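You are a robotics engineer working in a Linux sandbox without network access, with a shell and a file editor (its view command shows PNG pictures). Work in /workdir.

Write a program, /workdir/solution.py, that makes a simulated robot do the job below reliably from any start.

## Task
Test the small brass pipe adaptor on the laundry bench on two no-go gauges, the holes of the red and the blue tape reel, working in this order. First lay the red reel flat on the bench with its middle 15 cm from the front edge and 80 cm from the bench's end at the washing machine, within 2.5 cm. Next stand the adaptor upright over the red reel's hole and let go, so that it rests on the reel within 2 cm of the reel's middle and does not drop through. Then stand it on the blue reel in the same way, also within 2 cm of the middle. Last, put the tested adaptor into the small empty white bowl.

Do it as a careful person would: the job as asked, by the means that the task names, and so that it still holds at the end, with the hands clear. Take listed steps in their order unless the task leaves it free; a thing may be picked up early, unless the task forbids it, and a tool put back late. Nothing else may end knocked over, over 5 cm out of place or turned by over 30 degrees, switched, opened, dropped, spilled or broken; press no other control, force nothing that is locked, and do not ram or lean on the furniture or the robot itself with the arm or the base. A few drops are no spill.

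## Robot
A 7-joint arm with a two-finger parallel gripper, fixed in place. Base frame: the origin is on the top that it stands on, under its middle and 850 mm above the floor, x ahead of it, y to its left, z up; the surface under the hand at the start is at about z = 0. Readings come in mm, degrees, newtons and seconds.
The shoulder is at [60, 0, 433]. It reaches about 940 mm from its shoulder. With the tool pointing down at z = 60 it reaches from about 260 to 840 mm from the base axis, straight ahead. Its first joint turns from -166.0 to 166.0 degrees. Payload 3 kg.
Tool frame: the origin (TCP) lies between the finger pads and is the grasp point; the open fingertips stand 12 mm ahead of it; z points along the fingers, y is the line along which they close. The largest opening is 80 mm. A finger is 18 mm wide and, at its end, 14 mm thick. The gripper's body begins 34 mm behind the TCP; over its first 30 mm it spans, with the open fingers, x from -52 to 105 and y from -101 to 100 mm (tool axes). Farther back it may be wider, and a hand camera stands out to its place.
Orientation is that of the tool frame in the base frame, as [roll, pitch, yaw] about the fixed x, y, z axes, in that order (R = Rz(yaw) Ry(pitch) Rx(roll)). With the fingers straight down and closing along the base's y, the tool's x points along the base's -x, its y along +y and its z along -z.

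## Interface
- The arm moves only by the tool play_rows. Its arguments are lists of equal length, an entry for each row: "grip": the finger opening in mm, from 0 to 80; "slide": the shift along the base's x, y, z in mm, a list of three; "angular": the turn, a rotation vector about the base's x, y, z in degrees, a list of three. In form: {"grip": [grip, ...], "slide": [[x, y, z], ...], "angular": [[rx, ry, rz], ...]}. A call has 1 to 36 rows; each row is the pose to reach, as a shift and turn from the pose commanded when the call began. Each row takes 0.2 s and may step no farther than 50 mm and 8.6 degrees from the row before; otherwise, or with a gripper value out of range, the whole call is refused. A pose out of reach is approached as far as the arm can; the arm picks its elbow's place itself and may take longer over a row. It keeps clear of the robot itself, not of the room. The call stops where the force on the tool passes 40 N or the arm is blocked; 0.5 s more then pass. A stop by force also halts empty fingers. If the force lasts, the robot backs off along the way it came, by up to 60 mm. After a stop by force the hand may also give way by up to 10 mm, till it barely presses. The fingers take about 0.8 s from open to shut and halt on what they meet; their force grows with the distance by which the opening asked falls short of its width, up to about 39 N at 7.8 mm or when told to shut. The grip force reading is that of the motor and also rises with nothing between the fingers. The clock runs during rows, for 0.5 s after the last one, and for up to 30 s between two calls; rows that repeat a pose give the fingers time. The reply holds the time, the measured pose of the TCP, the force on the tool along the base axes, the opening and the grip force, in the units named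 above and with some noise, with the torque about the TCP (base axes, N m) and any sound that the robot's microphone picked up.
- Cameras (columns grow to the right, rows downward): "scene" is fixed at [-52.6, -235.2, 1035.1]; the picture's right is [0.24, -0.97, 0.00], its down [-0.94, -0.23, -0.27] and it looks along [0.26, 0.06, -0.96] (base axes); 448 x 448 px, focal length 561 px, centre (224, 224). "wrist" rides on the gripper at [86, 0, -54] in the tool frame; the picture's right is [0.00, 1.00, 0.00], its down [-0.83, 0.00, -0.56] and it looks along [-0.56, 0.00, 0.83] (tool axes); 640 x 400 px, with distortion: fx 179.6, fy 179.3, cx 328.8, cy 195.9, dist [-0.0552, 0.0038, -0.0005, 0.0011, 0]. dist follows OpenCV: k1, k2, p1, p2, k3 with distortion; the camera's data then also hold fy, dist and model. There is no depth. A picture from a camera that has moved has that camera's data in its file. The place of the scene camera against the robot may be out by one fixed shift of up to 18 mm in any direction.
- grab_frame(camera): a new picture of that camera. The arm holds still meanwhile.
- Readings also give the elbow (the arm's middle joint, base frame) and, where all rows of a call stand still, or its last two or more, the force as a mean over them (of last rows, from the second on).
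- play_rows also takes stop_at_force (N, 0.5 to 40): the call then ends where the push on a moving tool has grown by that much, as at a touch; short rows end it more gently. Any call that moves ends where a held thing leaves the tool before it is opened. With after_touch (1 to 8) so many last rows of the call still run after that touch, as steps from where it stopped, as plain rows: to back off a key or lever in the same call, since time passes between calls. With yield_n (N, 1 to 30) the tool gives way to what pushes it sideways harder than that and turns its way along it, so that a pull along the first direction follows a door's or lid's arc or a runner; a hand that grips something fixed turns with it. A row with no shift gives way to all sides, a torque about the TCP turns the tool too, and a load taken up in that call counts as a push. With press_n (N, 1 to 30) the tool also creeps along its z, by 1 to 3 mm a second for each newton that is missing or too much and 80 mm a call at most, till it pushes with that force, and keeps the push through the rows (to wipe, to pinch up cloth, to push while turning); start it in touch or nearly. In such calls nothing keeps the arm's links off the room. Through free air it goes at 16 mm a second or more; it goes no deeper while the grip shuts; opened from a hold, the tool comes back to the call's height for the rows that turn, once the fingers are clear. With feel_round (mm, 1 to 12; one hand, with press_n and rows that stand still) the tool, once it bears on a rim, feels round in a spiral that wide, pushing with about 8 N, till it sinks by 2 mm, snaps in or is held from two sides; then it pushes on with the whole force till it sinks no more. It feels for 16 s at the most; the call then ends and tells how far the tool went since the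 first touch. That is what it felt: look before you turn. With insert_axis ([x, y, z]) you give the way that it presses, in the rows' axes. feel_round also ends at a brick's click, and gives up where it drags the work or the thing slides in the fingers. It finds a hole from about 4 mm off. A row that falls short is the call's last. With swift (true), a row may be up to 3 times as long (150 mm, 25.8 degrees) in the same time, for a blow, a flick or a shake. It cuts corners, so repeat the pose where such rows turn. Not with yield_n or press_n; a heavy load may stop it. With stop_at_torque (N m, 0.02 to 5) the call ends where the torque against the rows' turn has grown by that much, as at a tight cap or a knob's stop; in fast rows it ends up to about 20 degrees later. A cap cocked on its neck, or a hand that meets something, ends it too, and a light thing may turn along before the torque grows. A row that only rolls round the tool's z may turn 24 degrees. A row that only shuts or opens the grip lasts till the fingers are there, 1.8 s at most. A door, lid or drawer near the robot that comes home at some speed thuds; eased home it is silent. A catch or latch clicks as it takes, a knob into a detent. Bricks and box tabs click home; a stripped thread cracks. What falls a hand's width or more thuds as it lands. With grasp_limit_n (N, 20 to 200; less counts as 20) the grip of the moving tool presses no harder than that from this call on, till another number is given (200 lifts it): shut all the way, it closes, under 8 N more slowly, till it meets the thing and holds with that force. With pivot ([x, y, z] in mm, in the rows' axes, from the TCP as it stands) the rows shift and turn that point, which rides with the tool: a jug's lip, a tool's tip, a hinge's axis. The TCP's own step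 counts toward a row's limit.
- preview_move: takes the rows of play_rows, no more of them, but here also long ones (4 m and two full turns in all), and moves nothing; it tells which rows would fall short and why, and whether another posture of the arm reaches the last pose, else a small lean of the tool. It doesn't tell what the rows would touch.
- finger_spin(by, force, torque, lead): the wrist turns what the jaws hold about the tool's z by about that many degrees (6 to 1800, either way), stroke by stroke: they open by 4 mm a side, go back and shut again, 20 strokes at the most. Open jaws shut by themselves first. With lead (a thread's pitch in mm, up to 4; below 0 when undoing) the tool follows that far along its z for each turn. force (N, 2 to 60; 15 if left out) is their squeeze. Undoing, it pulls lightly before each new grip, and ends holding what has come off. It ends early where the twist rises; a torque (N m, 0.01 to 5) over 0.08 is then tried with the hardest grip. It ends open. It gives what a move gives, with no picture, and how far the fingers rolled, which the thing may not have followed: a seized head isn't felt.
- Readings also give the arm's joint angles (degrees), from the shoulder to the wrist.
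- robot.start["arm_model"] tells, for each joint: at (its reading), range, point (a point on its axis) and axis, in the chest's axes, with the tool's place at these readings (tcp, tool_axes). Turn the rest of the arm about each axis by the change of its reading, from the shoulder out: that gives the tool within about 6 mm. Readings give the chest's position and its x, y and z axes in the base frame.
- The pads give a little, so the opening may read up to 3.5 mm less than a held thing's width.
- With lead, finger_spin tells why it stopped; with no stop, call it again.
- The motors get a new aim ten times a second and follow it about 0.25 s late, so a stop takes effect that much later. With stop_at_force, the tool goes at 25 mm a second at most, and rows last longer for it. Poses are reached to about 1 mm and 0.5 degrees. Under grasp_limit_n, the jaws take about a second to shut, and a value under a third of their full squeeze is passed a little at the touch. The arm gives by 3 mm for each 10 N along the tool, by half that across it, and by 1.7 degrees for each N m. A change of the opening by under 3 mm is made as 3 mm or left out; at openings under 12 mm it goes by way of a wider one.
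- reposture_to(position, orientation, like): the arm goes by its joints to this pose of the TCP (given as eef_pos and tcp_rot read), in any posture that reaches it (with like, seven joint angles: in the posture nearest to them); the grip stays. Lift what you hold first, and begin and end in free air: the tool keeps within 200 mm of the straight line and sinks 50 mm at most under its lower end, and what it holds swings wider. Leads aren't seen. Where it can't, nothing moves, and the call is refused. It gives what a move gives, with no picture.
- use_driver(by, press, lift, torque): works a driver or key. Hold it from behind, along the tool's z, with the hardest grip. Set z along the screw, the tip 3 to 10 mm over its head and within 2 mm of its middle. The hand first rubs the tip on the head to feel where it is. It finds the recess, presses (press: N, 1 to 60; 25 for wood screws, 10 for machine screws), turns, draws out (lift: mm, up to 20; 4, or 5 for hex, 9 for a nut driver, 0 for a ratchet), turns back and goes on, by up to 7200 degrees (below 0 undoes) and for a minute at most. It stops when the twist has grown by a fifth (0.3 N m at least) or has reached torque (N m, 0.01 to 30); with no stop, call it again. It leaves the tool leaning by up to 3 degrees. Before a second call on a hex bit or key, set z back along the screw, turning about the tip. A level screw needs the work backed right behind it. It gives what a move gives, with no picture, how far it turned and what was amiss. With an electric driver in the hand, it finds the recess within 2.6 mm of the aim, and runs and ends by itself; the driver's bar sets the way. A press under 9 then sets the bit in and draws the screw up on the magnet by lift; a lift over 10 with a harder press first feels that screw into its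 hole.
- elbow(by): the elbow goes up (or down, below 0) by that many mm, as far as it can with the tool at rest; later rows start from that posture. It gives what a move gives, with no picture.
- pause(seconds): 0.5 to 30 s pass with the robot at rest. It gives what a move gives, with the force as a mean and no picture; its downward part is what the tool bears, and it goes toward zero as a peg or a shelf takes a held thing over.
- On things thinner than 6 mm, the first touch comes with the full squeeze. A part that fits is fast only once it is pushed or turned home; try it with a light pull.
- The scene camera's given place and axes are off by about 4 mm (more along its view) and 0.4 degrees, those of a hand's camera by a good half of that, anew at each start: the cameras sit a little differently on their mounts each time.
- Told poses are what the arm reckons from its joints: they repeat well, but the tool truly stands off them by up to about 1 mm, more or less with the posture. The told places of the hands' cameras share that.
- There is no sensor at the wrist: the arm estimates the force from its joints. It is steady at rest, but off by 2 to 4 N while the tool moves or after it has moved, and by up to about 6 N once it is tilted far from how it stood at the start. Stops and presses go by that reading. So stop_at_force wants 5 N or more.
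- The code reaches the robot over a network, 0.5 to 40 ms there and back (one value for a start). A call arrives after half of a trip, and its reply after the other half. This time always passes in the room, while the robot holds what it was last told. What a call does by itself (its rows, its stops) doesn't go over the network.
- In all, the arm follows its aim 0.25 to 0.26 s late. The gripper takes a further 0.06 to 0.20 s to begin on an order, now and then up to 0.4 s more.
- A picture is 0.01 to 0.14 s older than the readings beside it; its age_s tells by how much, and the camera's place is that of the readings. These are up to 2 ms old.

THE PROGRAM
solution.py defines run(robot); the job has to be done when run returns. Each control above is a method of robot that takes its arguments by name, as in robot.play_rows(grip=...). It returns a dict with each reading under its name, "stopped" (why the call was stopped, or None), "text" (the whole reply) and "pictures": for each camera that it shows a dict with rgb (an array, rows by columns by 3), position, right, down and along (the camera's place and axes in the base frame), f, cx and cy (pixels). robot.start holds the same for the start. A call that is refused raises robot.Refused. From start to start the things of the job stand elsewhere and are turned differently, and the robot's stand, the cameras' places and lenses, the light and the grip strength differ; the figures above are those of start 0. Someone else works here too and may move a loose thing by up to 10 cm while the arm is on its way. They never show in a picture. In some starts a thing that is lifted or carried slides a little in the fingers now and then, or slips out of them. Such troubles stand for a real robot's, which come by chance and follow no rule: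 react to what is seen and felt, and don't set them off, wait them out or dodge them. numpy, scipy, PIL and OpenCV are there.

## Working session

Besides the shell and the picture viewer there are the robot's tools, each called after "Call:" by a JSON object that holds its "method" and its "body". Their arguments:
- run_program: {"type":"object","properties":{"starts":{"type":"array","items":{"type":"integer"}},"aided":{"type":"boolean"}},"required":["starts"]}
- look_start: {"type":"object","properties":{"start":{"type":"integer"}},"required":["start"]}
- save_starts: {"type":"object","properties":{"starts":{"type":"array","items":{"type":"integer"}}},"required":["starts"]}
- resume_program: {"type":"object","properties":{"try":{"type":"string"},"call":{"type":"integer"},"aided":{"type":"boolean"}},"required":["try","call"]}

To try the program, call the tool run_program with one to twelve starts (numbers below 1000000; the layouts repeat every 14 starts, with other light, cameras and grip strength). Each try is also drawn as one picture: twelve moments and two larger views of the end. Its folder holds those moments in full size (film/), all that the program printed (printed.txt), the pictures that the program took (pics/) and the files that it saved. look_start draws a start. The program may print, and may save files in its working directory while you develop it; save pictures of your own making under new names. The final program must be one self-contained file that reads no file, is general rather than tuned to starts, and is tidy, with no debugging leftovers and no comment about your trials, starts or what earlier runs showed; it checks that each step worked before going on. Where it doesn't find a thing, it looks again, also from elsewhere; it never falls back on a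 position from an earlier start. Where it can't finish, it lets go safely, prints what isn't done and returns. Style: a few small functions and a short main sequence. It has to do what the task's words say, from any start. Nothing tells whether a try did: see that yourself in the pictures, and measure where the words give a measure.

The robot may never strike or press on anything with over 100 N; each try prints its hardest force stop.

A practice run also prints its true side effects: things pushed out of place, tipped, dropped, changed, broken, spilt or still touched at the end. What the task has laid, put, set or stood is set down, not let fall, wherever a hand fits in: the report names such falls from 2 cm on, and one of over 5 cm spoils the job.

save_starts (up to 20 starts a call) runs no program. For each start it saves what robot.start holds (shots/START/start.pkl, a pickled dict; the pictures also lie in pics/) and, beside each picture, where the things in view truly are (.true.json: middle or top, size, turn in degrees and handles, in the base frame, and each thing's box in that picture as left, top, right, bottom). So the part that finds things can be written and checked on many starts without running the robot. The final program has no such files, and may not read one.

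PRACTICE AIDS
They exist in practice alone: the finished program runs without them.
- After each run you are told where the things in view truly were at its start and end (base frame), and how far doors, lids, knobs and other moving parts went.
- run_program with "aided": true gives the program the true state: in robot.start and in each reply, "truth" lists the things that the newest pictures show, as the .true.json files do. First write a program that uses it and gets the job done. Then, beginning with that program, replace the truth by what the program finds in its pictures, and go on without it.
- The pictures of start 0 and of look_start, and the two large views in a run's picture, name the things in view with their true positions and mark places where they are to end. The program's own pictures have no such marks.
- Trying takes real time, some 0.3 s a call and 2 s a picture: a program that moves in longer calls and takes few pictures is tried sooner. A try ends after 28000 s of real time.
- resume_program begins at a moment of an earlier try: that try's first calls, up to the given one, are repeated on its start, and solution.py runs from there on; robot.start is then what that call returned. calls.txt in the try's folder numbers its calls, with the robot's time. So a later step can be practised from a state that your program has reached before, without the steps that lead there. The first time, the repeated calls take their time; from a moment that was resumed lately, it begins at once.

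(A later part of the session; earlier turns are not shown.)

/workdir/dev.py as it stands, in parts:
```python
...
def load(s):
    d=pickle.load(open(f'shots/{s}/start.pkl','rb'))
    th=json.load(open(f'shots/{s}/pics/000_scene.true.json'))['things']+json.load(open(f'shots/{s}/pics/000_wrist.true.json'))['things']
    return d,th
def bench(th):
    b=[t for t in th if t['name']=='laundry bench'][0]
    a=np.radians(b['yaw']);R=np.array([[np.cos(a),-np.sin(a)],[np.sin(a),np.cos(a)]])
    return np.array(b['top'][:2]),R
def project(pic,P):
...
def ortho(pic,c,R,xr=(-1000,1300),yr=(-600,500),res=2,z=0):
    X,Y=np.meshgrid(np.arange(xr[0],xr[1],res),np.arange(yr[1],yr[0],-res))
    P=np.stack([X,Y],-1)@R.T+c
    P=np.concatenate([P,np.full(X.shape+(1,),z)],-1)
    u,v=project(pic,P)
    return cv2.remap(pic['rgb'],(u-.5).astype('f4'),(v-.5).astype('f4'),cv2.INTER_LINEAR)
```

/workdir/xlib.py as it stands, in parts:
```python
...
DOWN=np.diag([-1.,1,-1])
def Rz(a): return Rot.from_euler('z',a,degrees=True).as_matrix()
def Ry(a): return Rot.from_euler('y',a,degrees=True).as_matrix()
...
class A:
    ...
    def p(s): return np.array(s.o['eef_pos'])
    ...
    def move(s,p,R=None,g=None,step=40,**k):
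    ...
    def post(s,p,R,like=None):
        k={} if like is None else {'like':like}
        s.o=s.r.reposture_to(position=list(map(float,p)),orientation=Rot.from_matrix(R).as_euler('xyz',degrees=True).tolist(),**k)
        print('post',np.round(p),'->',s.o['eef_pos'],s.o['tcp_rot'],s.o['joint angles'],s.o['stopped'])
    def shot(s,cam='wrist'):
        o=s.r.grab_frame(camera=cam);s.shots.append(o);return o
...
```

```bash
cd /workdir; cat runs/004_start2/printed.txt | cut -c1-260 | head -90; ls runs/004_start2/pics/*.png
```

```text
move [342. 503. 120.] -> [341.9, 503.1, 120.3] [180.0, -0.1, 179.8] [62.7, 35.9, -1.8, 119.2, 2.6, 25.0, 59.1] None []
move [342. 503.  35.] -> [341.8, 502.8, 34.4] [180.0, 0.0, 179.8] [62.3, 48.5, -1.2, 113.5, 2.9, 18.1, 58.9] None []
move [342. 503.  35.] -> [342.5, 503.7, 35.2] [180.0, 0.0, 179.8] [62.2, 48.4, -1.2, 113.4, 2.9, 18.2, 58.8] None []
move [342. 504.  35.] -> [342.6, 503.7, 35.2] [180.0, 0.0, 179.8] [62.2, 48.4, -1.2, 113.4, 2.9, 18.2, 58.8] None []
time_s: 5.6
eef_pos: [342.6, 503.7, 35.2]
tcp_rot: [180.0, 0.0, 179.8]
ft_force: [0.4, 0.1, 0.8]
mean force: [0.48, -0.1, 0.69]
moment: [-0.05, -0.09, 0.08]
width: 19.2
finger_force: 38.7
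joint angles: [62.2, 48.4, -1.2, 113.4, 2.9, 18.2, 58.8]
elbow: [197.0, 257.0, 581.0]
joints allow a turn about the tool's z of: [100.0, -310.0]
chest position: [-0.1, 0.0, 432.9]
chest axes: [[1.0, 0.0, 0.0], [0.0, 1.0, 0.0], [0.0, 0.0, 1.0]]
[('pe reel', [324.0, 337.0, 8.0], -127.0, 0, [0.0, 15.0]), ('fitting', [342.0, 504.0, 17.0], -105.0, 0, [0.0, 34.0]), ('pe reel', [431.0, 346.0, 8.0], -135.0, 0, [0.0, 15.0])]
move [342. 503.  90.] -> [341.1, 501.6, 90.1] [180.0, 0.0, 179.9] [62.6, 40.0, -1.6, 117.9, 2.7, 22.2, 59.0] None []
[('pe reel', [324.0, 337.0, 8.0], -127.0, 0, [0.0, 15.0]), ('fitting', [340.0, 502.0, 72.0], -105.0, 0, [55.0, 89.0]), ('pe reel', [431.0, 346.0, 8.0], -135.0, 0, [0.0, 15.0])]
move [324. 337.  90.] -> [324.5, 337.5, 90.4] [179.9, 0.0, 179.8] [53.0, 28.3, -0.5, 146.3, 2.8, 5.3, 49.9] None []
move [324. 337.  58.] -> [323.9, 337.6, 58.0] [179.9, 0.0, 179.8] [52.8, 34.5, -0.2, 143.9, 3.0, 1.5, 49.8] None []
move [324. 337.  58.] -> [324.1, 336.5, 57.9] [180.0, 0.0, 179.8] [52.6, 34.5, -0.1, 143.9, 2.9, 1.5, 49.7] None []
[('pe reel', [324.0, 337.0, 8.0], -127.0, 0, [0.0, 15.0]), ('fitting', [323.0, 337.0, 40.0], -105.0, 0, [23.0, 57.0]), ('pe reel', [431.0, 346.0, 8.0], -135.0, 0, [0.0, 15.0])]
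move [324. 337.  30.] -> [324.1, 336.9, 50.1] [180.0, 0.0, 179.8] [52.6, 36.0, -0.1, 143.2, 3.0, 0.8, 49.7] stopped in row 6: the force on the tool changed by as much as was asked; the commanded pose now lies on the row's line, as far along as the tool got []
time_s: 11.2
eef_pos: [324.1, 336.9, 50.1]
tcp_rot: [180.0, 0.0, 179.8]
ft_force: [0.5, -1.0, -0.2]
moment: [-0.09, 0.1, 0.14]
width: 19.2
finger_force: 38.9
joint angles: [52.6, 36.0, -0.1, 143.2, 3.0, 0.8, 49.7]
elbow: [212.9, 201.1, 640.0]
joints allow a turn about the tool's z of: [120.0, -310.0]
chest position: [-0.1, 0.0, 432.9]
chest axes: [[1.0, 0.0, 0.0], [0.0, 1.0, 0.0], [0.0, 0.0, 1.0]]
stopped in row 6: the force on the tool changed by as much as was asked; the commanded pose now lies on the row's line, as far along as the tool got
[('pe reel', [324.0, 337.0, 8.0], -127.0, 0, [0.0, 15.0]), ('fitting', [323.0, 337.0, 32.0], -105.0, 0, [15.0, 49.0]), ('pe reel', [431.0, 346.0, 8.0], -135.0, 0, [0.0, 15.0])]
move [324. 337.  50.] -> [324.1, 336.9, 50.1] [180.0, 0.0, 179.8] [52.6, 36.0, -0.1, 143.2, 3.0, 0.8, 49.7] None []
[('pe reel', [324.0, 337.0, 8.0], -127.0, 0, [0.0, 15.0]), ('fitting', [328.0, 333.0, 27.0], -109.0, 27, [3.0, 50.0]), ('pe reel', [431.0, 346.0, 8.0], -135.0, 0, [0.0, 15.0])]
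move [324. 337.  90.] -> [323.5, 336.7, 90.4] [179.9, 0.0, 179.8] [53.2, 28.3, -0.6, 146.5, 3.1, 5.2, 49.7] None []
[('pe reel', [324.0, 337.0, 8.0], -127.0, 0, [0.0, 15.0]), ('fitting', [328.0, 333.0, 27.0], -109.0, 27, [3.0, 50.0]), ('pe reel', [431.0, 346.0, 8.0], -135.0, 0, [0.0, 15.0])]
move [324. 337.  50.] -> [324.3, 337.8, 49.5] [180.0, 0.0, 179.8] [52.7, 36.2, -0.1, 143.0, 3.3, 0.9, 49.5] None []
move [324. 338.  50.] -> [324.8, 338.3, 51.3] [179.8, 0.1, 179.9] [52.6, 35.9, 0.0, 143.1, 3.3, 0.8, 49.4] None []
19.2
move [324. 337.  90.] -> [323.7, 336.3, 88.6] [180.0, -0.1, 179.8] [53.2, 28.6, -0.6, 146.4, 3.4, 5.1, 49.5] None []
[('pe reel', [321.0, 341.0, 8.0], -124.0, 0, [0.0, 15.0]), ('fitting', [326.0, 339.0, 64.0], -102.0, 25, [43.0, 86.0]), ('pe reel', [431.0, 346.0, 8.0], -135.0, 0, [0.0, 15.0])]
move [434. 346.  90.] -> [433.8, 345.9, 89.8] [-179.9, -0.2, 179.9] [43.8, 34.1, -0.8, 131.3, 1.9, 14.7, 41.5] None []
move [434. 346.  58.] -> [434.1, 345.9, 58.2] [180.0, 0.0, 179.8] [43.7, 39.4, -0.6, 129.1, 2.0, 11.6, 41.4] None []
move [434. 346.  58.] -> [434.0, 345.8, 57.9] [180.0, -0.1, 179.8] [43.7, 39.4, -0.6, 129.1, 2.0, 11.6, 41.4] None []
[('pe reel', [321.0, 341.0, 8.0], -124.0, 0, [0.0, 15.0]), ('fitting', [437.0, 348.0, 34.0], -102.0, 25, [12.0, 55.0]), ('pe reel', [431.0, 347.0, 8.0], -135.0, 0, [0.0, 15.0])]
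move [434. 346.  30.] -> [434.2, 345.7, 56.7] [180.0, -0.1, 179.8] [43.7, 39.6, -0.6, 129.0, 2.0, 11.5, 41.4] stopped in row 3: the force on the tool changed by as much as was asked; the commanded pose now lies on the row's line, as far along as the tool got [
time_s: 19.7
eef_pos: [434.2, 345.7, 56.7]
tcp_rot: [180.0, -0.1, 179.8]
ft_force: [-0.1, -0.3, -0.3]
moment: [-0.1, -0.01, 0.08]
width: 19.2
finger_force: 38.6
joint angles: [43.7, 39.6, -0.6, 129.0, 2.0, 11.5, 41.4]
elbow: [252.0, 182.2, 624.0]
joints allow a turn about the tool's z of: [120.0, -300.0]
chest position: [-0.1, 0.0, 432.9]
chest axes: [[1.0, 0.0, 0.0], [0.0, 1.0, 0.0], [0.0, 0.0, 1.0]]
stopped in row 3: the force on the tool changed by as much as was asked; the commanded pose now lies on the row's line, as far along as the tool got
[('pe reel', [321.0, 341.0, 8.0], -124.0, 0, [0.0, 15.0]), ('fitting', [436.0, 348.0, 33.0], -102.0, 28, [11.0, 54.0]), ('pe reel', [431.0, 347.0, 8.0], -135.0, 0, [0.0, 15.0])]
move [434. 346.  57.] -> [434.1, 345.7, 56.5] [-179.9, -0.1, 179.9] [43.7, 39.6, -0.6, 129.0, 2.0, 11.5, 41.4] None []
[('pe reel', [321.0, 341.0, 8.0], -124.0, 0, [0.0, 15.0]), ('fitting', [437.0, 346.0, 27.0], -109.0, 38, [5.0, 49.0]), ('pe reel', [431.0, 348.0, 8.0], -134.0, 0, [0.0, 15.0])]
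move [434. 346.  90.] -> [434.1, 346.1, 90.3] [180.0, 0.0, 179.8] [44.0, 34.1, -0.9, 131.3, 2.0, 14.6, 41.5] None []
[('pe reel', [321.0, 341.0, 8.0], -124.0, 0, [0.0, 15.0]), ('fitting', [437.0, 346.0, 27.0], -109.0, 38, [5.0, 49.0]), ('pe reel', [431.0, 348.0, 8.0], -134.0, 0, [0.0, 15.0])]
move [434. 346.  57.] -> [434.2, 346.6, 56.8] [-179.9, -0.1, 179.9] [43.8, 39.6, -0.6, 128.8, 2.1, 11.7, 41.4] None []
move [434. 347.  57.] -> [434.5, 347.2, 58.4] [180.0, 0.0, 179.8] [43.8, 39.4, -0.7, 128.9, 2.1, 11.7, 41.4] None []
0.0
move [434. 346.  90.] -> [433.5, 344.9, 88.8] [180.0, -0.1, 179.8] [43.9, 34.3, -0.9, 131.5, 2.0, 14.4, 41.4] None []
[('pe reel', [321.0, 341.0, 8.0], -124.0, 0, [0.0, 15.0]), ('fitting', [437.0, 348.0, 27.0], -108.0, 38, [5.0, 48.0]), ('pe reel', [430.0, 351.0, 8.0], -134.0, 0, [0.0, 15.0])]
move [342. 503.  90.] -> [342.0, 503.7, 90.0] [-179.8, -0.1, 179.8] [62.5, 40.3, -1.5, 117.3, 2.4, 22.7, 59.3] None []
move [342. 503.  30.] -> [342.0, 503.0, 30.0] [-179.9, -0.1, 179.8] [62.0, 49.1, -1.0, 113.1, 2.7, 18.0, 58.9] None []
move [342. 503.  30.] -> [342.0, 503.0, 30.0] [-179.9, -0.1, 179.8] [62.0, 49.1, -1.0, 113.1, 2.7, 18.0, 58.9] None []
move [342. 503. 250.] -> [341.3, 502.1, 250.3] [180.0, -0.1, 179.8] [62.7, 19.3, -2.0, 121.7, 1.2, 39.1, 60.1] None []
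move [400 400 380] -> [394.5, 417.8, 350.2] [162.6, 65.8, -160.5] [-43.7, 62.0, 91.7, 150.9, -150.0, 59.9, 112.4] stopped in row 12: the arm was blocked (forearm on something outside); the commanded pose is now the measured one []
move [497. 509. 457.] -> [498.5, 508.7, 458.9] [178.1, 84.3, -137.6] [-30.2, 49.8, 86.8, 124.5, -163.8, 43.7, 118.8] None []
move [497. 509. 457.] -> [497.4, 509.6, 458.7] [-118.0, 77.6, -73.2] [-28.4, 38.5, 83.4, 123.7, -163.7, 41.0, 118.8] None []
move [497. 509. 457.] -> [497.6, 508.4, 460.4] [-96.6, 36.5, -50.3] [-30.1, 47.7, 86.6, 124.8, -163.5, 44.5, 67.3] None []
runs/004_start2/pics/000_scene.png
runs/004_start2/pics/000_wrist.png
runs/004_start2/pics/006_wrist.png
runs/004_start2/pics/008_wrist.png
runs/004_start2/pics/012_wrist.png
runs/004_start2/pics/015_wrist.png
runs/004_start2/pics/017_wrist.png
runs/004_start2/pics/019_wrist.png
runs/004_start2/pics/023_wrist.png
runs/004_start2/pics/028_wrist.png
runs/004_start2/pics/030_wrist.png
runs/004_start2/pics/032_wrist.png
runs/004_start2/pics/034_wrist.png
runs/004_start2/pics/039_wrist.png
runs/004_start2/pics/048_scene.png
runs/004_start2/pics/050_scene.png
runs/004_start2/pics/052_scene.png
```

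```bash
cd /workdir; cat xlib.py > solution.py; cat >> solution.py <<'E'
def run(robot):
    a=A(robot)
    T=robot.start['truth']
    fit=np.array([t['centre'] for t in T if 'fitting' in t['name']][0])
    reel=[np.array(t['centre']) for t in T if 'reel' in t['name']]
    def tr(o): print('   TRUTH',[ (t['name'][-7:],t['centre'],t['yaw'],t['tilt'],t['foot_top_z']) for t in o['truth'] if 'fitting' in t['name'] or 'reel' in t['name']])
    a.move([*fit[:2],120],DOWN)
    a.move([*fit[:2],35]);a.move([*fit[:2],35])
    a.move(a.p,g=0)
    a.move([*fit[:2],90]);tr(a.shot())
    r=reel[0]
    # probe a grid for the depth it reaches
    a.move([r[0],r[1],90]);a.move([r[0],r[1],54])
    for dx,dy in [(1,-1),(1,0),(2,-1),(1,-2),(0,-1),(2,0),(2,-2)]:
        x,y=r[0]+dx,r[1]+dy
        a.move([x,y,54]);a.move([x,y,54])
        a.move([x,y,30],step=2,stop_at_force=6);print('PROBE',dx,dy,a.p);tr(a.shot())
        if a.p[2]<45: break
    z=a.p[2]
    a.move(a.p,g=60);tr(a.shot())
    a.move([x,y,90]);tr(a.shot())
    a.move([x,y,z]);a.move(a.p,g=0);print(a.o['width']);a.move([x,y,90]);tr(a.shot())
    r=reel[1]
    for d in (12,9,7,5):
        x,y=r[0]+d+1,r[1]
        a.move([x,y,90]);a.move([x,y,56]);a.move([x,y,56])
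        a.move([x,y,30],step=2,stop_at_force=6);print('STAND',d,a.p);tr(a.shot())
        a.move(a.p,g=60);tr(a.shot());a.move(a.p,g=0)
    pickle.dump(a.shots,open('shots.pkl','wb'))
E
```

```text
(no output)
```

Call:
{"method": "run_program", "body": {"starts": [2], "aided": true}}

```text
start 2: the program ran to its end; ended at 52 s after 60 calls; force stops 0; side effects: fitting is still touched; picture: runs/005_start2/film.png
truly, at the start (base frame, mm): thread tape reel middle [324.0, 337.0, 8.0], turned -127.0 degrees; laundry bench top [576.0, 265.0, 0.0], turned -135.0 degrees; brass pipe fitting middle [342.0, 503.0, 17.0], turned -105.0 degrees; thread tape reel middle [431.0, 346.0, 8.0], turned -135.0 degrees; small bowl middle [509.0, 604.0, 33.0], turned -164.0 degrees
truly, at the end (base frame, mm): thread tape reel middle [324.0, 337.0, 8.0], turned -127.0 degrees; laundry bench top [576.0, 265.0, 0.0], turned -135.0 degrees; brass pipe fitting middle [422.0, 347.0, 26.0], turned -89.0 degrees; thread tape reel middle [427.0, 347.0, 8.0], turned -129.0 degrees; small bowl middle [509.0, 604.0, 33.0], turned -164.0 degrees; rechargeable battery middle [512.0, 286.0, 7.0], turned -135.0 degrees; stain brush middle [449.0, 216.0, 17.0], turned -127.0 degrees; rechargeable battery middle [579.0, 332.0, 7.0], turned -135.0 degrees; finger ring middle [629.0, 417.0, 4.0], turned -135.0 degrees; olive soap bar middle [375.0, 134.0, 15.0], turned -141.0 degrees; right charger spring contact middle [596.0, 176.0, 23.0], slid to -0.0 (shut 0.0, open 4.0); left charger spring contact middle [630.0, 210.0, 23.0], slid to -0.0 (shut 0.0, open 4.0); battery charger middle [636.0, 170.0, 16.0], turned -135.0 degrees; bangle middle [707.0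, 453.0, 4.0], turned -135.0 degrees; dosing cup middle [304.0, 35.0, 49.0], turned -135.0 degrees; ultrasonic bath middle [870.0, 361.0, 66.0], turned -135.0 degrees
truly, parts that move: top mending drawer slides from 0 (shut) to 430 (open) mm: 0 at the start, 0 to 0 on the way, 0 at the end; right charger spring contact slides from 0 (shut) to 4 (open) mm: -0 at the start, -0 to -0 on the way, -0 at the end; dosing scale tare button slides from 0 (shut) to 2 (open) mm: -0 at the start, -0 to -0 on the way, -0 at the end; ultrasonic bath lid turns from 0 (shut) to 105 (open) degrees: -0 at the start, -0 to -0 on the way, -0 at the end; left charger spring contact slides from 0 (shut) to 4 (open) mm: -0 at the start, -0 to -0 on the way, -0 at the end
 None []
move [439. 346.  90.] -> [438.8, 345.9, 90.0] [180.0, 0.0, 179.8] [43.8, 34.4, -1.0, 130.7, 2.3, 14.9, 40.8] None []
move [439. 346.  56.] -> [439.5, 345.9, 56.2] [180.0, 0.0, 179.8] [43.5, 40.0, -0.8, 128.2, 2.5, 11.8, 40.6] None []
move [439. 346.  56.] -> [439.1, 345.8, 56.1] [180.0, 0.0, 179.9] [43.6, 40.0, -0.8, 128.3, 2.5, 11.8, 40.7] None []
move [439. 346.  30.] -> [439.2, 345.9, 48.3] [180.0, 0.0, 179.8] [43.5, 41.2, -0.7, 127.7, 2.5, 11.2, 40.6] stopped in row 7: the force on the tool changed by as much as was asked; the commanded pose now lies on the row's line, as far along as the tool got []
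STAND 7 [439.2 345.9  48.3]
   TRUTH [('pe reel', [324.0, 337.0, 8.0], -127.0, 0, [0.0, 15.0]), ('fitting', [437.0, 346.0, 32.0], -105.0, 0, [15.0, 49.0]), ('pe reel', [431.0, 347.0, 8.0], -135.0, 0, [0.0, 15.0])]
move [439. 346.  48.] -> [439.2, 345.9, 48.3] [180.0, 0.0, 179.9] [43.5, 41.2, -0.7, 127.6, 2.5, 11.2, 40.6] None []
   TRUTH [('pe reel', [324.0, 337.0, 8.0], -127.0, 0, [0.0, 15.0]), ('fitting', [437.0, 346.0, 32.0], -105.0, 0, [15.0, 49.0]), ('pe reel', [431.0, 347.0, 8.0], -135.0, 0, [0.0, 15.0])]
move [439. 346.  48.] -> [439.2, 345.9, 48.2] [180.0, 0.0, 179.9] [43.5, 41.2, -0.7, 127.6, 2.5, 11.2, 40.6] None []
move [437. 346.  90.] -> [436.4, 345.3, 90.7] [180.0, 0.0, 179.9] [44.0, 34.1, -1.1, 131.2, 2.4, 14.8, 40.9] None []
move [437. 346.  56.] -> [437.8, 347.1, 55.7] [180.0, 0.0, 179.9] [43.8, 40.0, -0.8, 128.3, 2.6, 11.7, 40.8] None []
move [437. 346.  56.] -> [436.3, 346.1, 56.2] [180.0, 0.0, 179.8] [43.8, 39.8, -0.8, 128.6, 2.6, 11.6, 40.8] None []
move [437. 346.  30.] -> [437.1, 345.7, 48.3] [180.0, 0.0, 179.8] [43.7, 41.2, -0.8, 127.9, 2.6, 11.0, 40.7] stopped in row 6: the force on the tool changed by as much as was asked; the commanded pose now lies on the row's line, as far along as the tool got []
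STAND 5 [437.1 345.7  48.3]
   TRUTH [('pe reel', [324.0, 337.0, 8.0], -127.0, 0, [0.0, 15.0]), ('fitting', [435.0, 346.0, 32.0], -105.0, 0, [15.0, 49.0]), ('pe reel', [431.0, 347.0, 8.0], -135.0, 0, [0.0, 15.0])]
move [437. 346.  48.] -> [437.1, 345.7, 48.2] [180.0, 0.0, 179.8] [43.7, 41.2, -0.8, 127.9, 2.6, 11.0, 40.7] None []
   TRUTH [('pe reel', [324.0, 337.0, 8.0], -127.0, 0, [0.0, 15.0]), ('fitting', [425.0, 347.0, 27.0], -92.0, 34, [5.0, 49.0]), ('pe reel', [432.0, 347.0, 8.0], -135.0, 0, [0.0, 15.0])]
move [437. 346.  48.] -> [436.9, 345.8, 48.8] [180.0, 0.0, 179.8] [43.7, 41.1, -0.7, 128.0, 2.7, 11.0, 40.7] None []
```

```bash
cd /workdir; grep -E "TRUTH|PROBE|STAND" runs/005_start2/printed.txt | cut -c1-260
```

```text
   TRUTH [('pe reel', [324.0, 337.0, 8.0], -127.0, 0, [0.0, 15.0]), ('fitting', [340.0, 502.0, 72.0], -105.0, 0, [55.0, 89.0]), ('pe reel', [431.0, 346.0, 8.0], -135.0, 0, [0.0, 15.0])]
PROBE 1 -1 [325.4 336.4  49.4]
   TRUTH [('pe reel', [324.0, 337.0, 8.0], -127.0, 0, [0.0, 15.0]), ('fitting', [323.0, 337.0, 32.0], -105.0, 0, [15.0, 49.0]), ('pe reel', [431.0, 346.0, 8.0], -135.0, 0, [0.0, 15.0])]
PROBE 1 0 [325.2 337.5  49.4]
   TRUTH [('pe reel', [324.0, 337.0, 8.0], -127.0, 0, [0.0, 15.0]), ('fitting', [323.0, 338.0, 32.0], -105.0, 0, [15.0, 49.0]), ('pe reel', [431.0, 346.0, 8.0], -135.0, 0, [0.0, 15.0])]
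PROBE 2 -1 [326.  336.1  36.4]
   TRUTH [('pe reel', [324.0, 337.0, 8.0], -127.0, 0, [0.0, 15.0]), ('fitting', [324.0, 337.0, 19.0], -105.0, 0, [2.0, 36.0]), ('pe reel', [431.0, 346.0, 8.0], -135.0, 0, [0.0, 15.0])]
   TRUTH [('pe reel', [324.0, 337.0, 8.0], -127.0, 0, [0.0, 15.0]), ('fitting', [324.0, 337.0, 19.0], -105.0, 0, [2.0, 36.0]), ('pe reel', [431.0, 346.0, 8.0], -135.0, 0, [0.0, 15.0])]
   TRUTH [('pe reel', [324.0, 337.0, 8.0], -127.0, 0, [0.0, 15.0]), ('fitting', [324.0, 337.0, 19.0], -105.0, 0, [2.0, 36.0]), ('pe reel', [431.0, 346.0, 8.0], -135.0, 0, [0.0, 15.0])]
   TRUTH [('pe reel', [324.0, 337.0, 8.0], -127.0, 0, [0.0, 15.0]), ('fitting', [324.0, 335.0, 73.0], -105.0, 0, [56.0, 90.0]), ('pe reel', [431.0, 346.0, 8.0], -135.0, 0, [0.0, 15.0])]
STAND 12 [444.  346.2  48.9]
   TRUTH [('pe reel', [324.0, 337.0, 8.0], -127.0, 0, [0.0, 15.0]), ('fitting', [442.0, 347.0, 32.0], -105.0, 0, [15.0, 49.0]), ('pe reel', [431.0, 346.0, 8.0], -135.0, 0, [0.0, 15.0])]
   TRUTH [('pe reel', [324.0, 337.0, 8.0], -127.0, 0, [0.0, 15.0]), ('fitting', [442.0, 347.0, 32.0], -105.0, 0, [15.0, 49.0]), ('pe reel', [431.0, 346.0, 8.0], -135.0, 0, [0.0, 15.0])]
STAND 9 [440.5 346.   48.7]
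   TRUTH [('pe reel', [324.0, 337.0, 8.0], -127.0, 0, [0.0, 15.0]), ('fitting', [438.0, 347.0, 32.0], -105.0, 0, [15.0, 49.0]), ('pe reel', [431.0, 347.0, 8.0], -135.0, 0, [0.0, 15.0])]
   TRUTH [('pe reel', [324.0, 337.0, 8.0], -127.0, 0, [0.0, 15.0]), ('fitting', [438.0, 347.0, 32.0], -105.0, 0, [15.0, 49.0]), ('pe reel', [431.0, 347.0, 8.0], -135.0, 0, [0.0, 15.0])]
STAND 7 [439.2 345.9  48.3]
   TRUTH [('pe reel', [324.0, 337.0, 8.0], -127.0, 0, [0.0, 15.0]), ('fitting', [437.0, 346.0, 32.0], -105.0, 0, [15.0, 49.0]), ('pe reel', [431.0, 347.0, 8.0], -135.0, 0, [0.0, 15.0])]
   TRUTH [('pe reel', [324.0, 337.0, 8.0], -127.0, 0, [0.0, 15.0]), ('fitting', [437.0, 346.0, 32.0], -105.0, 0, [15.0, 49.0]), ('pe reel', [431.0, 347.0, 8.0], -135.0, 0, [0.0, 15.0])]
STAND 5 [437.1 345.7  48.3]
   TRUTH [('pe reel', [324.0, 337.0, 8.0], -127.0, 0, [0.0, 15.0]), ('fitting', [435.0, 346.0, 32.0], -105.0, 0, [15.0, 49.0]), ('pe reel', [431.0, 347.0, 8.0], -135.0, 0, [0.0, 15.0])]
   TRUTH [('pe reel', [324.0, 337.0, 8.0], -127.0, 0, [0.0, 15.0]), ('fitting', [425.0, 347.0, 27.0], -92.0, 34, [5.0, 49.0]), ('pe reel', [432.0, 347.0, 8.0], -135.0, 0, [0.0, 15.0])]
```

```bash
cd /workdir; cat >> xlib.py <<'E'
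def benchframe(T):
    b=[t for t in T if t['name']=='laundry bench'][0]
    return np.array(b['top'],float),Rz(b['yaw']),b['yaw']
def wrap(a): return (a+180)%360-180
def view(a,cam,heading,pitch=34):
    """camera at cam (base frame), looking toward heading, pitch degrees off the vertical"""
    R=Rz(heading)@Ry(34-pitch)@DOWN
    p=np.array(cam)-R@[86,0,-54]
    az=np.degrees(np.arctan2(p[1],p[0]))
    q7=(az-heading+225)%360-225
    try: a.post(p,R,[az,10,0,120,0,40,float(np.clip(q7,-205,115))])
    except Exception as e: print('REFUSED',cam,heading,e);return
    a.shot()
E
cat xlib.py > solution.py; cat >> solution.py <<'E'
def run(robot):
    a=A(robot)
    c,B,yaw=benchframe(robot.start['truth'])
    base=B.T@-c
    W=lambda x,y,z:c+B@[x,y,z]
    if base[0]>0:
        view(a,W(150,-220,350),yaw+180)
        view(a,W(150,-220,400),yaw+90,50)
        view(a,W(150,-100,450),yaw+0,45)
        view(a,W(300,-60,430),yaw+20,34)
        view(a,W(250,-450,400),yaw+30,45)
        view(a,W(500,-620,330),yaw+60,50)
    else:
        view(a,W(-100,-220,350),yaw)
        view(a,W(-50,-220,400),yaw+90,50)
        view(a,W(200,-220,400),yaw,45)
        view(a,W(300,-220,400),yaw,55)
        view(a,W(0,-220,300),yaw+180,40)
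        view(a,W(-50,-400,300),yaw+150,50)
    pickle.dump(a.shots,open('shots.pkl','wb'))
E
```

```text
(no output)
```

Call:
{"method": "run_program", "body": {"starts": [0,1,2], "aided": true}}

```text
start 0: the program ran to its end; ended at 16 s after 12 calls; force stops 0; side effects: none; picture: runs/006_start0/film.png
truly, at the start (base frame, mm): thread tape reel middle [366.0, -402.0, 8.0], turned -129.0 degrees; laundry bench top [442.0, -131.0, 0.0], turned -45.0 degrees; brass pipe fitting middle [387.0, -472.0, 17.0], turned -46.0 degrees; thread tape reel middle [363.0, -292.0, 8.0], turned 136.0 degrees; small bowl middle [121.0, -200.0, 33.0], turned 87.0 degrees; ultrasonic bath lid middle [345.0, 161.0, 136.0], turned to -0.0 degrees (shut 0.0, open 105.0)
truly, at the end (base frame, mm): thread tape reel middle [366.0, -402.0, 8.0], turned -129.0 degrees; laundry bench top [442.0, -131.0, 0.0], turned -45.0 degrees; brass pipe fitting middle [387.0, -472.0, 17.0], turned -46.0 degrees; thread tape reel middle [363.0, -292.0, 8.0], turned 136.0 degrees; small bowl middle [121.0, -200.0, 33.0], turned 87.0 degrees; finger ring middle [290.0, -78.0, 4.0], turned -45.0 degrees; rechargeable battery middle [375.0, -128.0, 7.0], turned -45.0 degrees; bangle middle [255.0, 0.0, 4.0], turned -45.0 degrees; rechargeable battery middle [421.0, -195.0, 7.0], turned -45.0 degrees
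truly, parts that move: ultrasonic bath lid turns from 0 (shut) to 105 (open) degrees: -0 at the start, -0 to -0 on the way, -0 at the end; ultrasonic start button slides from 0 (shut) to 3 (open) mm: -0 at the start, -0 to -0 on the way, -0 at the end; left charger spring contact slides from 0 (shut) to 4 (open) mm: -0 at the start, -0 to -0 on the way, -0 at the end; right charger spring contact slides from 0 (shut) to 4 (open) mm: -0 at the start, -0 to -0 on the way, -0 at the end; right arm of the reading glasses turns from 0 (shut) to 92 (open) degrees: -0 at the start, -0 to -0 on the way, -0 at the end; left arm of the reading glasses turns from 0 (shut) to 92 (open) degrees: -0 at the start, -0 to -0 on the way, -0 at the end
post [ 277. -277.  296.] -> [276.7, -276.5, 295.3] [179.9, -0.1, 135.2] [-83.1, -24.4, 35.0, 162.7, 21.8, 39.9, -22.9] None
post [ 320. -182.  372.] -> [320.0, -182.4, 372.0] [179.9, 16.0, -135.1] [-49.3, -39.0, 7.2, 164.0, 24.6, 57.0, -102.6] None
post [ 495. -495.  363.] -> [494.9, -494.5, 363.4] [179.8, 11.0, 134.8] [-47.1, 17.5, -1.8, 108.6, 2.2, 43.0, -5.1] None
post [ 569. -569.  380.] -> [569.3, -569.2, 380.6] [-179.9, 20.7, 135.0] [-46.9, 31.1, -1.7, 88.5, 3.0, 39.8, -5.2] None
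post [ 222. -222.  255.] -> [221.7, -222.0, 255.1] [179.9, 5.8, -45.2] [-14.6, -34.8, -50.1, 171.9, -39.7, 45.9, -161.0] None
post [  99. -284.  272.] -> [98.7, -284.0, 272.0] [-179.9, 15.9, -75.2] [-43.6, -26.3, -42.1, 163.8, -22.8, 55.1, -168.7] None

start 1: the program ran to its end; ended at 30 s after 12 calls; force stops 0; side effects: none; picture: runs/006_start1/film.png
truly, at the start (base frame, mm): thread tape reel middle [505.0, 33.0, 8.0], turned -79.0 degrees; laundry bench top [645.0, -220.0, 0.0], turned 180.0 degrees; brass pipe fitting middle [803.0, -22.0, 17.0], turned -125.0 degrees; thread tape reel middle [600.0, -60.0, 8.0], turned 180.0 degrees; small bowl middle [942.0, 54.0, 33.0], turned 41.0 degrees
truly, at the end (base frame, mm): thread tape reel middle [505.0, 33.0, 8.0], turned -79.0 degrees; laundry bench top [645.0, -220.0, 0.0], turned 180.0 degrees; brass pipe fitting middle [803.0, -22.0, 17.0], turned -125.0 degrees; thread tape reel middle [600.0, -60.0, 8.0], turned 180.0 degrees; small bowl middle [942.0, 54.0, 33.0], turned 41.0 degrees; cleaning cloth middle [58.0, 13.0, 1.0], its own corners [[167.0, 129.0, 1.0], [-51.0, 123.0, 1.0], [-46.0, -97.0, 1.0], [172.0, -91.0, 1.0]], 100% lying open
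truly, parts that move: washing liquid dispenser pump slides from 0 (shut) to 13 (open) mm: -0 at the start, -0 to -0 on the way, -0 at the end; dosing scale tare button slides from 0 (shut) to 2 (open) mm: -0 at the start, -0 to -0 on the way, -0 at the end
post [581.   0. 296.] -> [580.6, 0.1, 295.9] [180.0, 0.0, 179.9] [0.6, 6.5, -0.6, 132.3, 0.1, 41.2, 0.0] None
post [495. -98. 372.] -> [494.8, -97.5, 371.8] [179.8, 16.1, 90.1] [-24.7, -14.5, 16.5, 144.7, -16.0, 47.8, 91.9] None
post [ 400. -120.  413.] -> [400.4, -119.7, 413.4] [179.9, 10.9, -0.2] [10.9, -28.7, -26.5, 145.3, -15.4, 72.4, -185.2] None
post [ 264. -189.  376.] -> [264.3, -189.2, 376.2] [-179.8, -0.1, 19.9] [-72.8, -55.0, 31.2, 167.3, 27.8, 66.3, 94.4] None
post [313. 183. 363.] -> [312.8, 183.1, 363.1] [180.0, 11.1, 30.1] [43.7, -31.2, -8.4, 157.6, -3.4, 64.4, -171.4] None
post [ 96. 316. 302.] -> [96.1, 315.8, 301.6] [-179.9, 15.9, 60.1] [70.1, -20.1, 11.2, 158.5, 11.2, 56.8, -167.3] None

start 2: the program ran to its end; ended at 15 s after 10 calls; force stops 0; side effects: none; picture: runs/006_start2/film.png
truly, at the start (base frame, mm): thread tape reel middle [324.0, 337.0, 8.0], turned -127.0 degrees; laundry bench top [576.0, 265.0, 0.0], turned -135.0 degrees; brass pipe fitting middle [342.0, 503.0, 17.0], turned -105.0 degrees; thread tape reel middle [431.0, 346.0, 8.0], turned -135.0 degrees; small bowl middle [509.0, 604.0, 33.0], turned -164.0 degrees
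truly, at the end (base frame, mm): thread tape reel middle [324.0, 337.0, 8.0], turned -127.0 degrees; laundry bench top [576.0, 265.0, 0.0], turned -135.0 degrees; brass pipe fitting middle [342.0, 503.0, 17.0], turned -105.0 degrees; thread tape reel middle [431.0, 346.0, 8.0], turned -135.0 degrees; small bowl middle [509.0, 604.0, 33.0], turned -164.0 degrees
truly, parts that move: washing liquid dispenser pump slides from 0 (shut) to 13 (open) mm: -0 at the start, -0 to -0 on the way, -0 at the end
post [375. 375. 296.] -> [375.7, 374.9, 296.3] [-180.0, -0.2, -135.2] [60.7, 2.1, -10.8, 138.2, 0.6, 40.0, 4.6] None
post [383. 246. 372.] -> [382.9, 245.3, 371.9] [-180.0, 16.0, 134.7] [22.4, -21.6, 20.0, 150.5, -11.5, 49.5, 94.0] None
post [332. 163. 413.] -> [332.0, 162.9, 413.0] [180.0, 11.1, 44.9] [46.6, -34.8, -13.2, 151.9, -9.5, 73.5, -184.9] None
REFUSED [321.44155877  95.29437252 430.        ] -115.0 it found no way there; nothing moved
post [ 57. 315. 363.] -> [56.2, 314.6, 363.2] [179.9, 11.1, 74.8] [88.8, -30.7, 0.5, 157.5, 3.2, 64.0, -167.3] None
REFUSED [-215.95959493  349.85281374  330.        ] -75.0 it found no way there; nothing moved
```

```bash
cd /workdir; cat > sheet.py <<'E'
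import sys,glob
from PIL import Image,ImageDraw
def sheet(files,out,cols=3,w=640,h=400):
    rows=(len(files)+cols-1)//cols
    im=Image.new('RGB',(w*cols,h*rows))
    for i,f in enumerate(files):
        p=Image.open(f);p.thumbnail((w,h));ImageDraw.Draw(p).text((3,3),f.split('/')[1]+' '+f.split('/')[-1],fill=(255,255,0))
        im.paste(p,(w*(i%cols),h*(i//cols)))
    im.save(out)
if __name__=='__main__': sheet(sys.argv[2:],sys.argv[1])
E
python3 sheet.py pics/a.png $(ls runs/006_start0/pics/*wrist.png | tail -n +2) $(ls runs/006_start1/pics/*wrist.png | tail -n +2) $(ls runs/006_start2/pics/*wrist.png | tail -n 3)
```

```text
(no output)
```

View /workdir/pics/a.png

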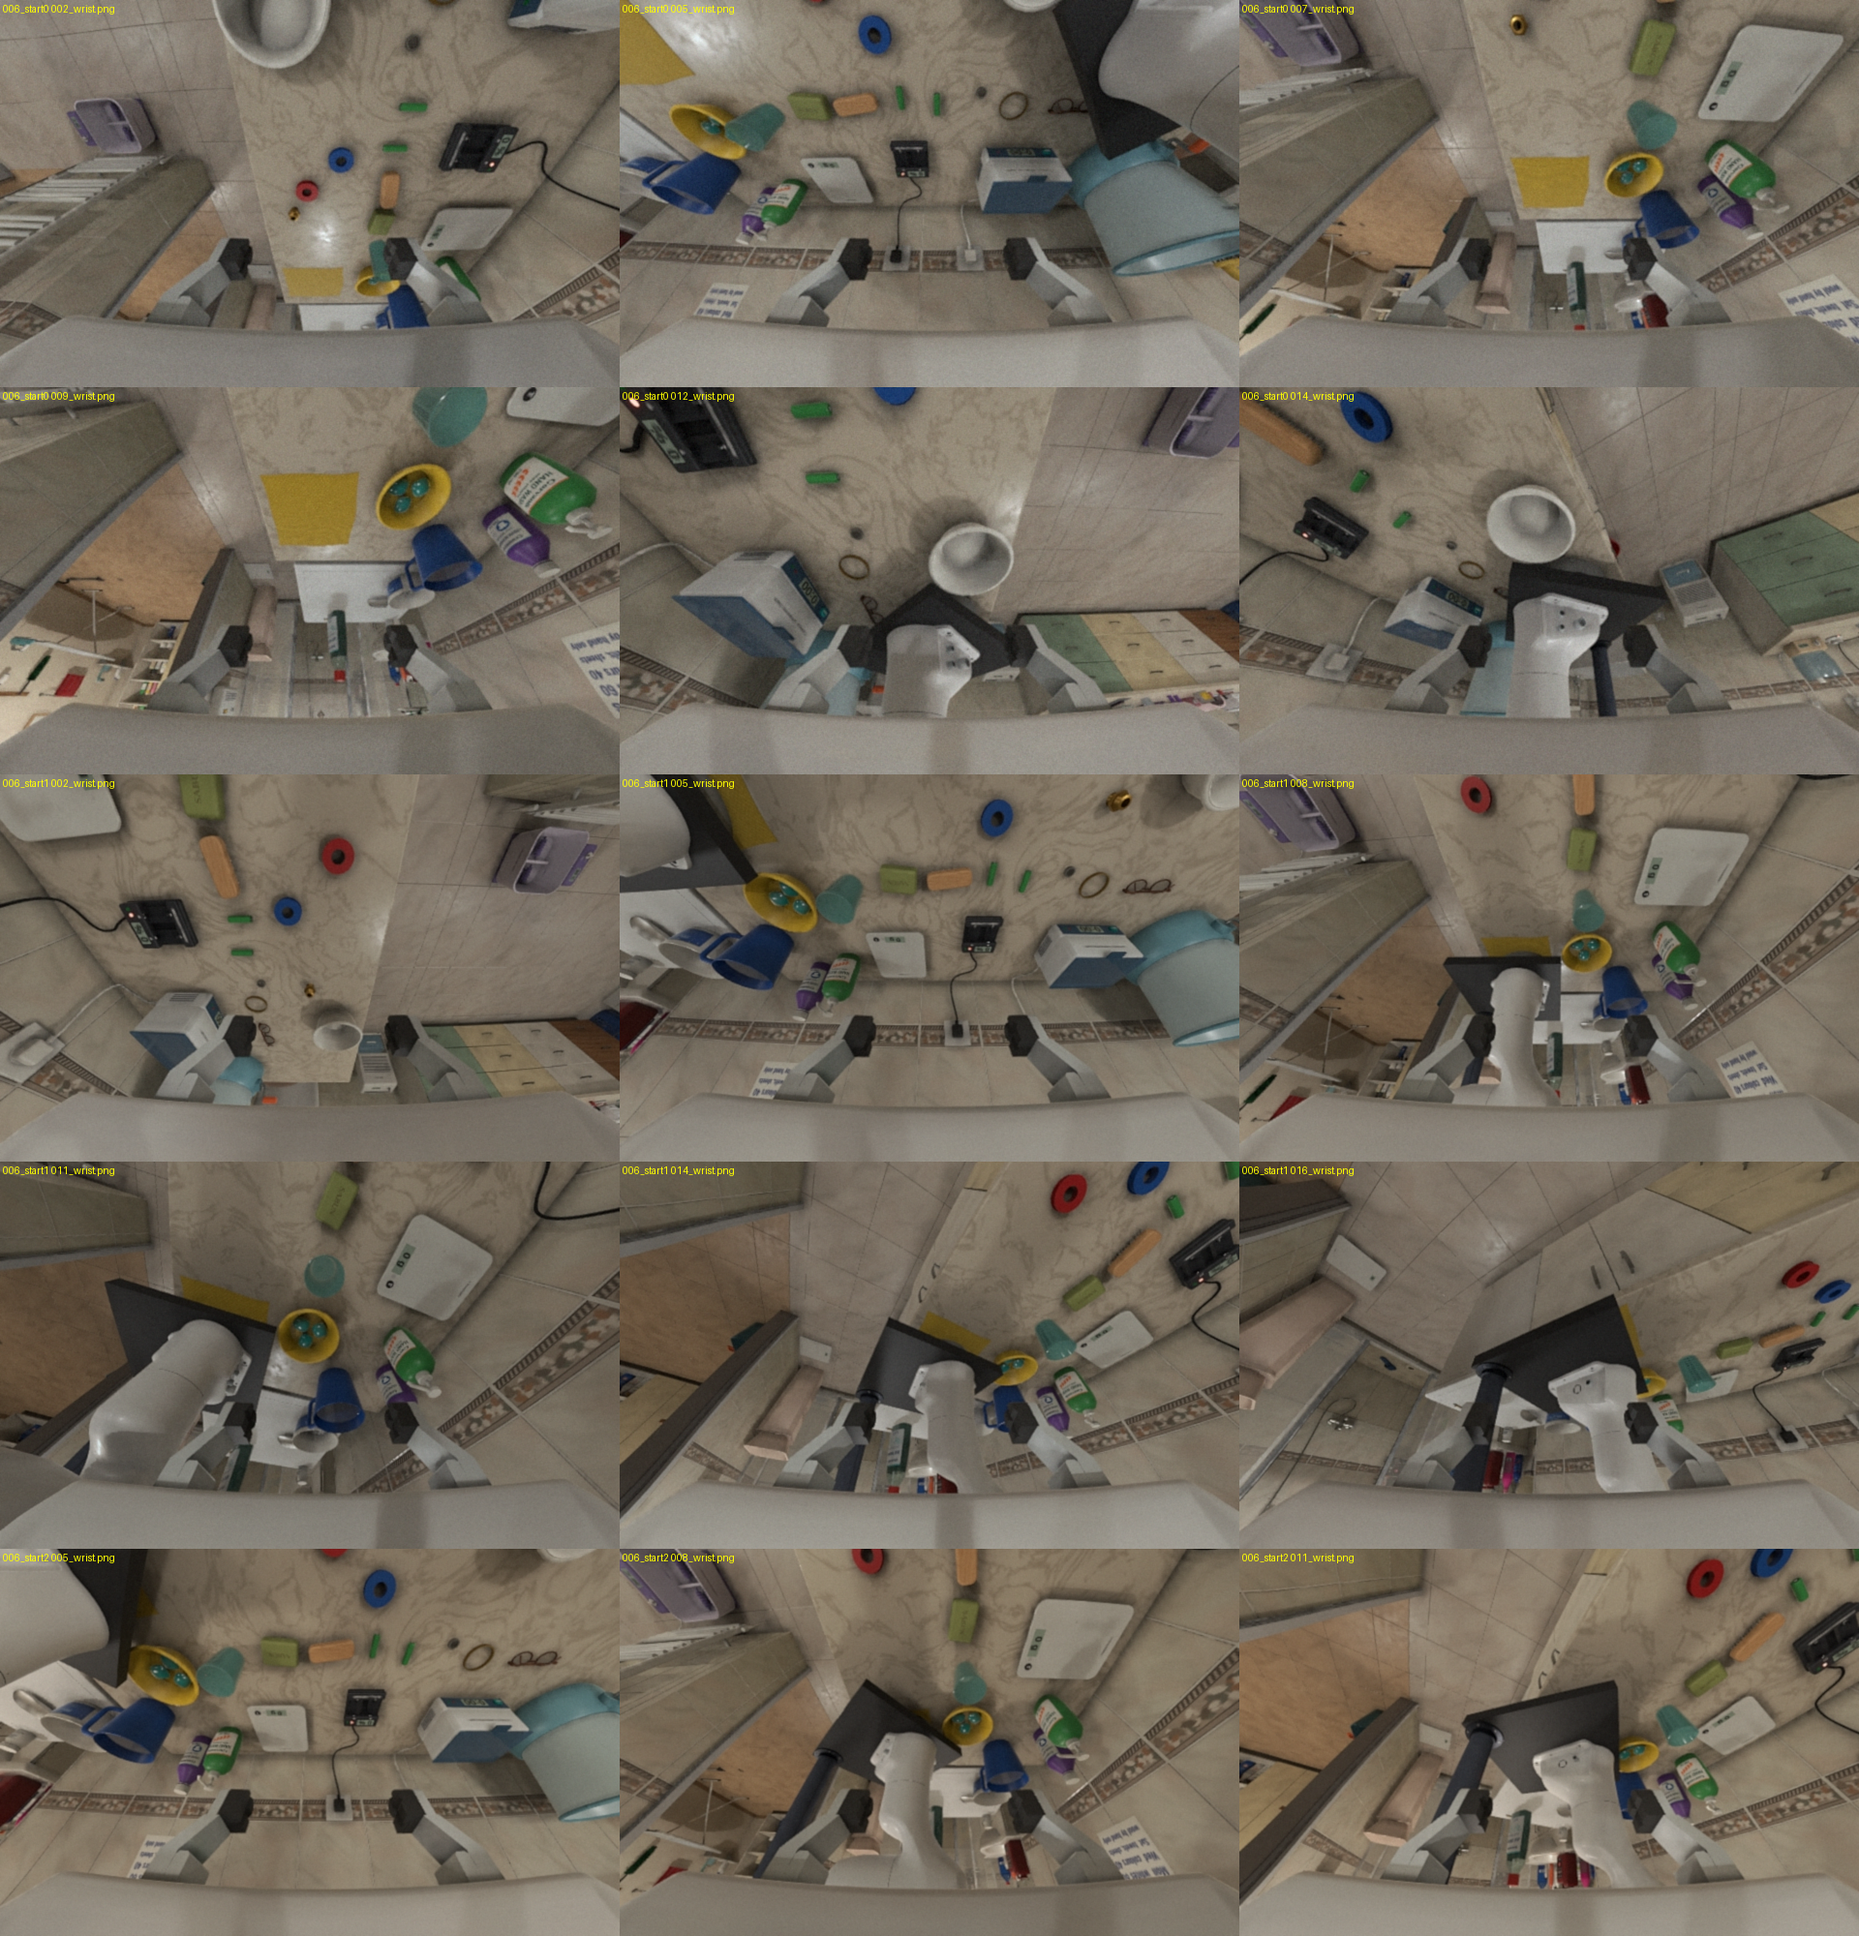

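```bash
cd /workdir; cat >> dev.py <<'E'
from PIL import Image,ImageDraw
import glob
def loadpic(f):
    p=json.load(open(f[:-4]+'.json'));p['rgb']=np.array(Image.open(f).convert('RGB'));return p
def grid(ims,cols,out):
    h=max(i.shape[0] for i in ims);w=max(i.shape[1] for i in ims)
    G=np.zeros((h*((len(ims)+cols-1)//cols),w*cols,3),'u1')
    for k,i in enumerate(ims): G[h*(k//cols):h*(k//cols)+i.shape[0],w*(k%cols):w*(k%cols)+i.shape[1]]=i
    Image.fromarray(G).save(out)
E
python3 -c "
from dev import *
ims=[]
for s,ns in [(0,['007','009']),(1,['005','008','011']),(2,['005','008','011'])]:
    d,th=load(s);c,R=bench(th)
    for n in ns:
        o=ortho(loadpic(f'runs/006_start{s}/pics/{n}_wrist.png'),c,R,xr=(500,1000),yr=(-450,350),res=2).copy()
        for y in range(0,400,40): o[y:y+4,135]=(255,0,255)
        ims.append(o)
grid(ims,4,'pics/a.png')
"
```

```text
(no output)
```

View /workdir/pics/a.png

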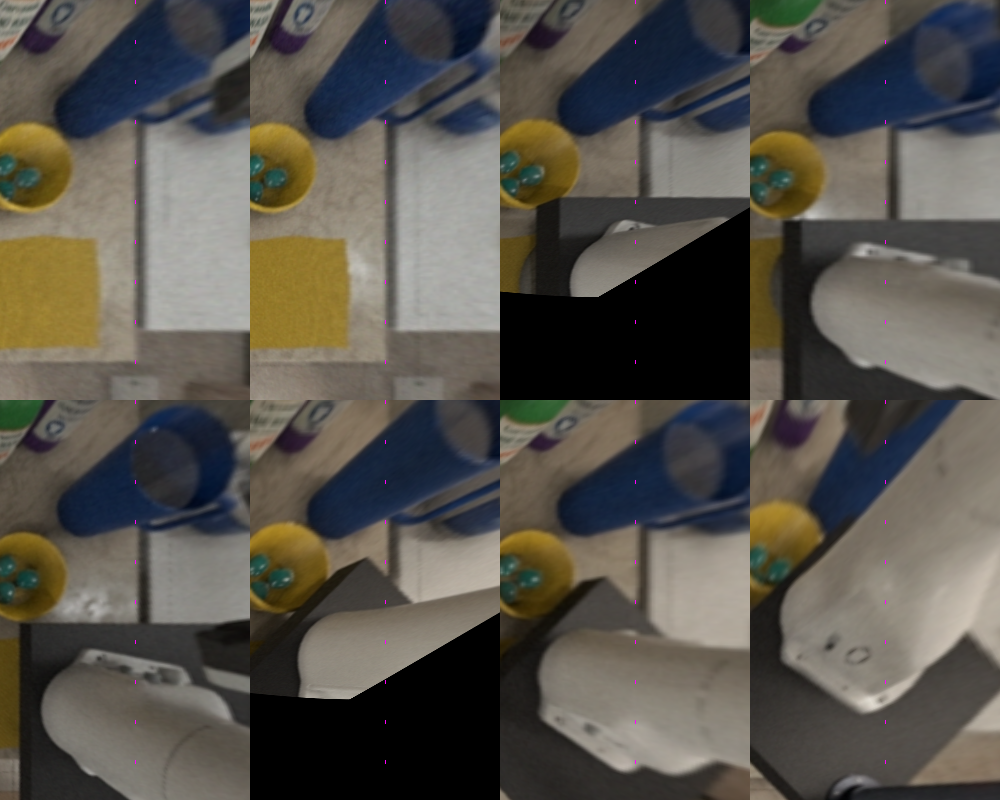

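```bash
cd /workdir; python3 -c "
from dev import *
S=[s for s in pickle.load(open('runs/004_start2/shots.pkl','rb')) if 'pose' in s]
ims=[]
for s in S:
    pic=s['pictures']['scene'];p,R=s['pose']
    k=4;im=cv2.resize(pic['rgb'],None,fx=k,fy=k,interpolation=cv2.INTER_CUBIC)
    def line(a,b,c):
        u,v=project(pic,np.array([a,b],float)@R.T+p);cv2.line(im,(int(u[0]*k),int(v[0]*k)),(int(u[1]*k),int(v[1]*k)),c,1)
    for x in range(-60,121,20): line([x,0,12],[x,0,-108],(255,0,255) if x else (255,255,0))
    for z in range(-100,21,20): line([-60,0,z],[120,0,z],(255,0,255) if z else (255,255,0))
    u,v=project(pic,np.array([[20,0,-50.]])@R.T+p)
    u,v=int(u[0]*k),int(v[0]*k)
    ims.append(im[max(0,v-330):v+330,max(0,u-330):u+330])
    print(R.T@(np.array(pic['position'])-p))
grid(ims,3,'pics/a.png')
"
```

```text
[-495.83638443  -36.55688881   43.96684839]
[-479.38208059 -133.30140253   43.37910665]
[-265.03901809 -418.59380397   48.82137003]
```

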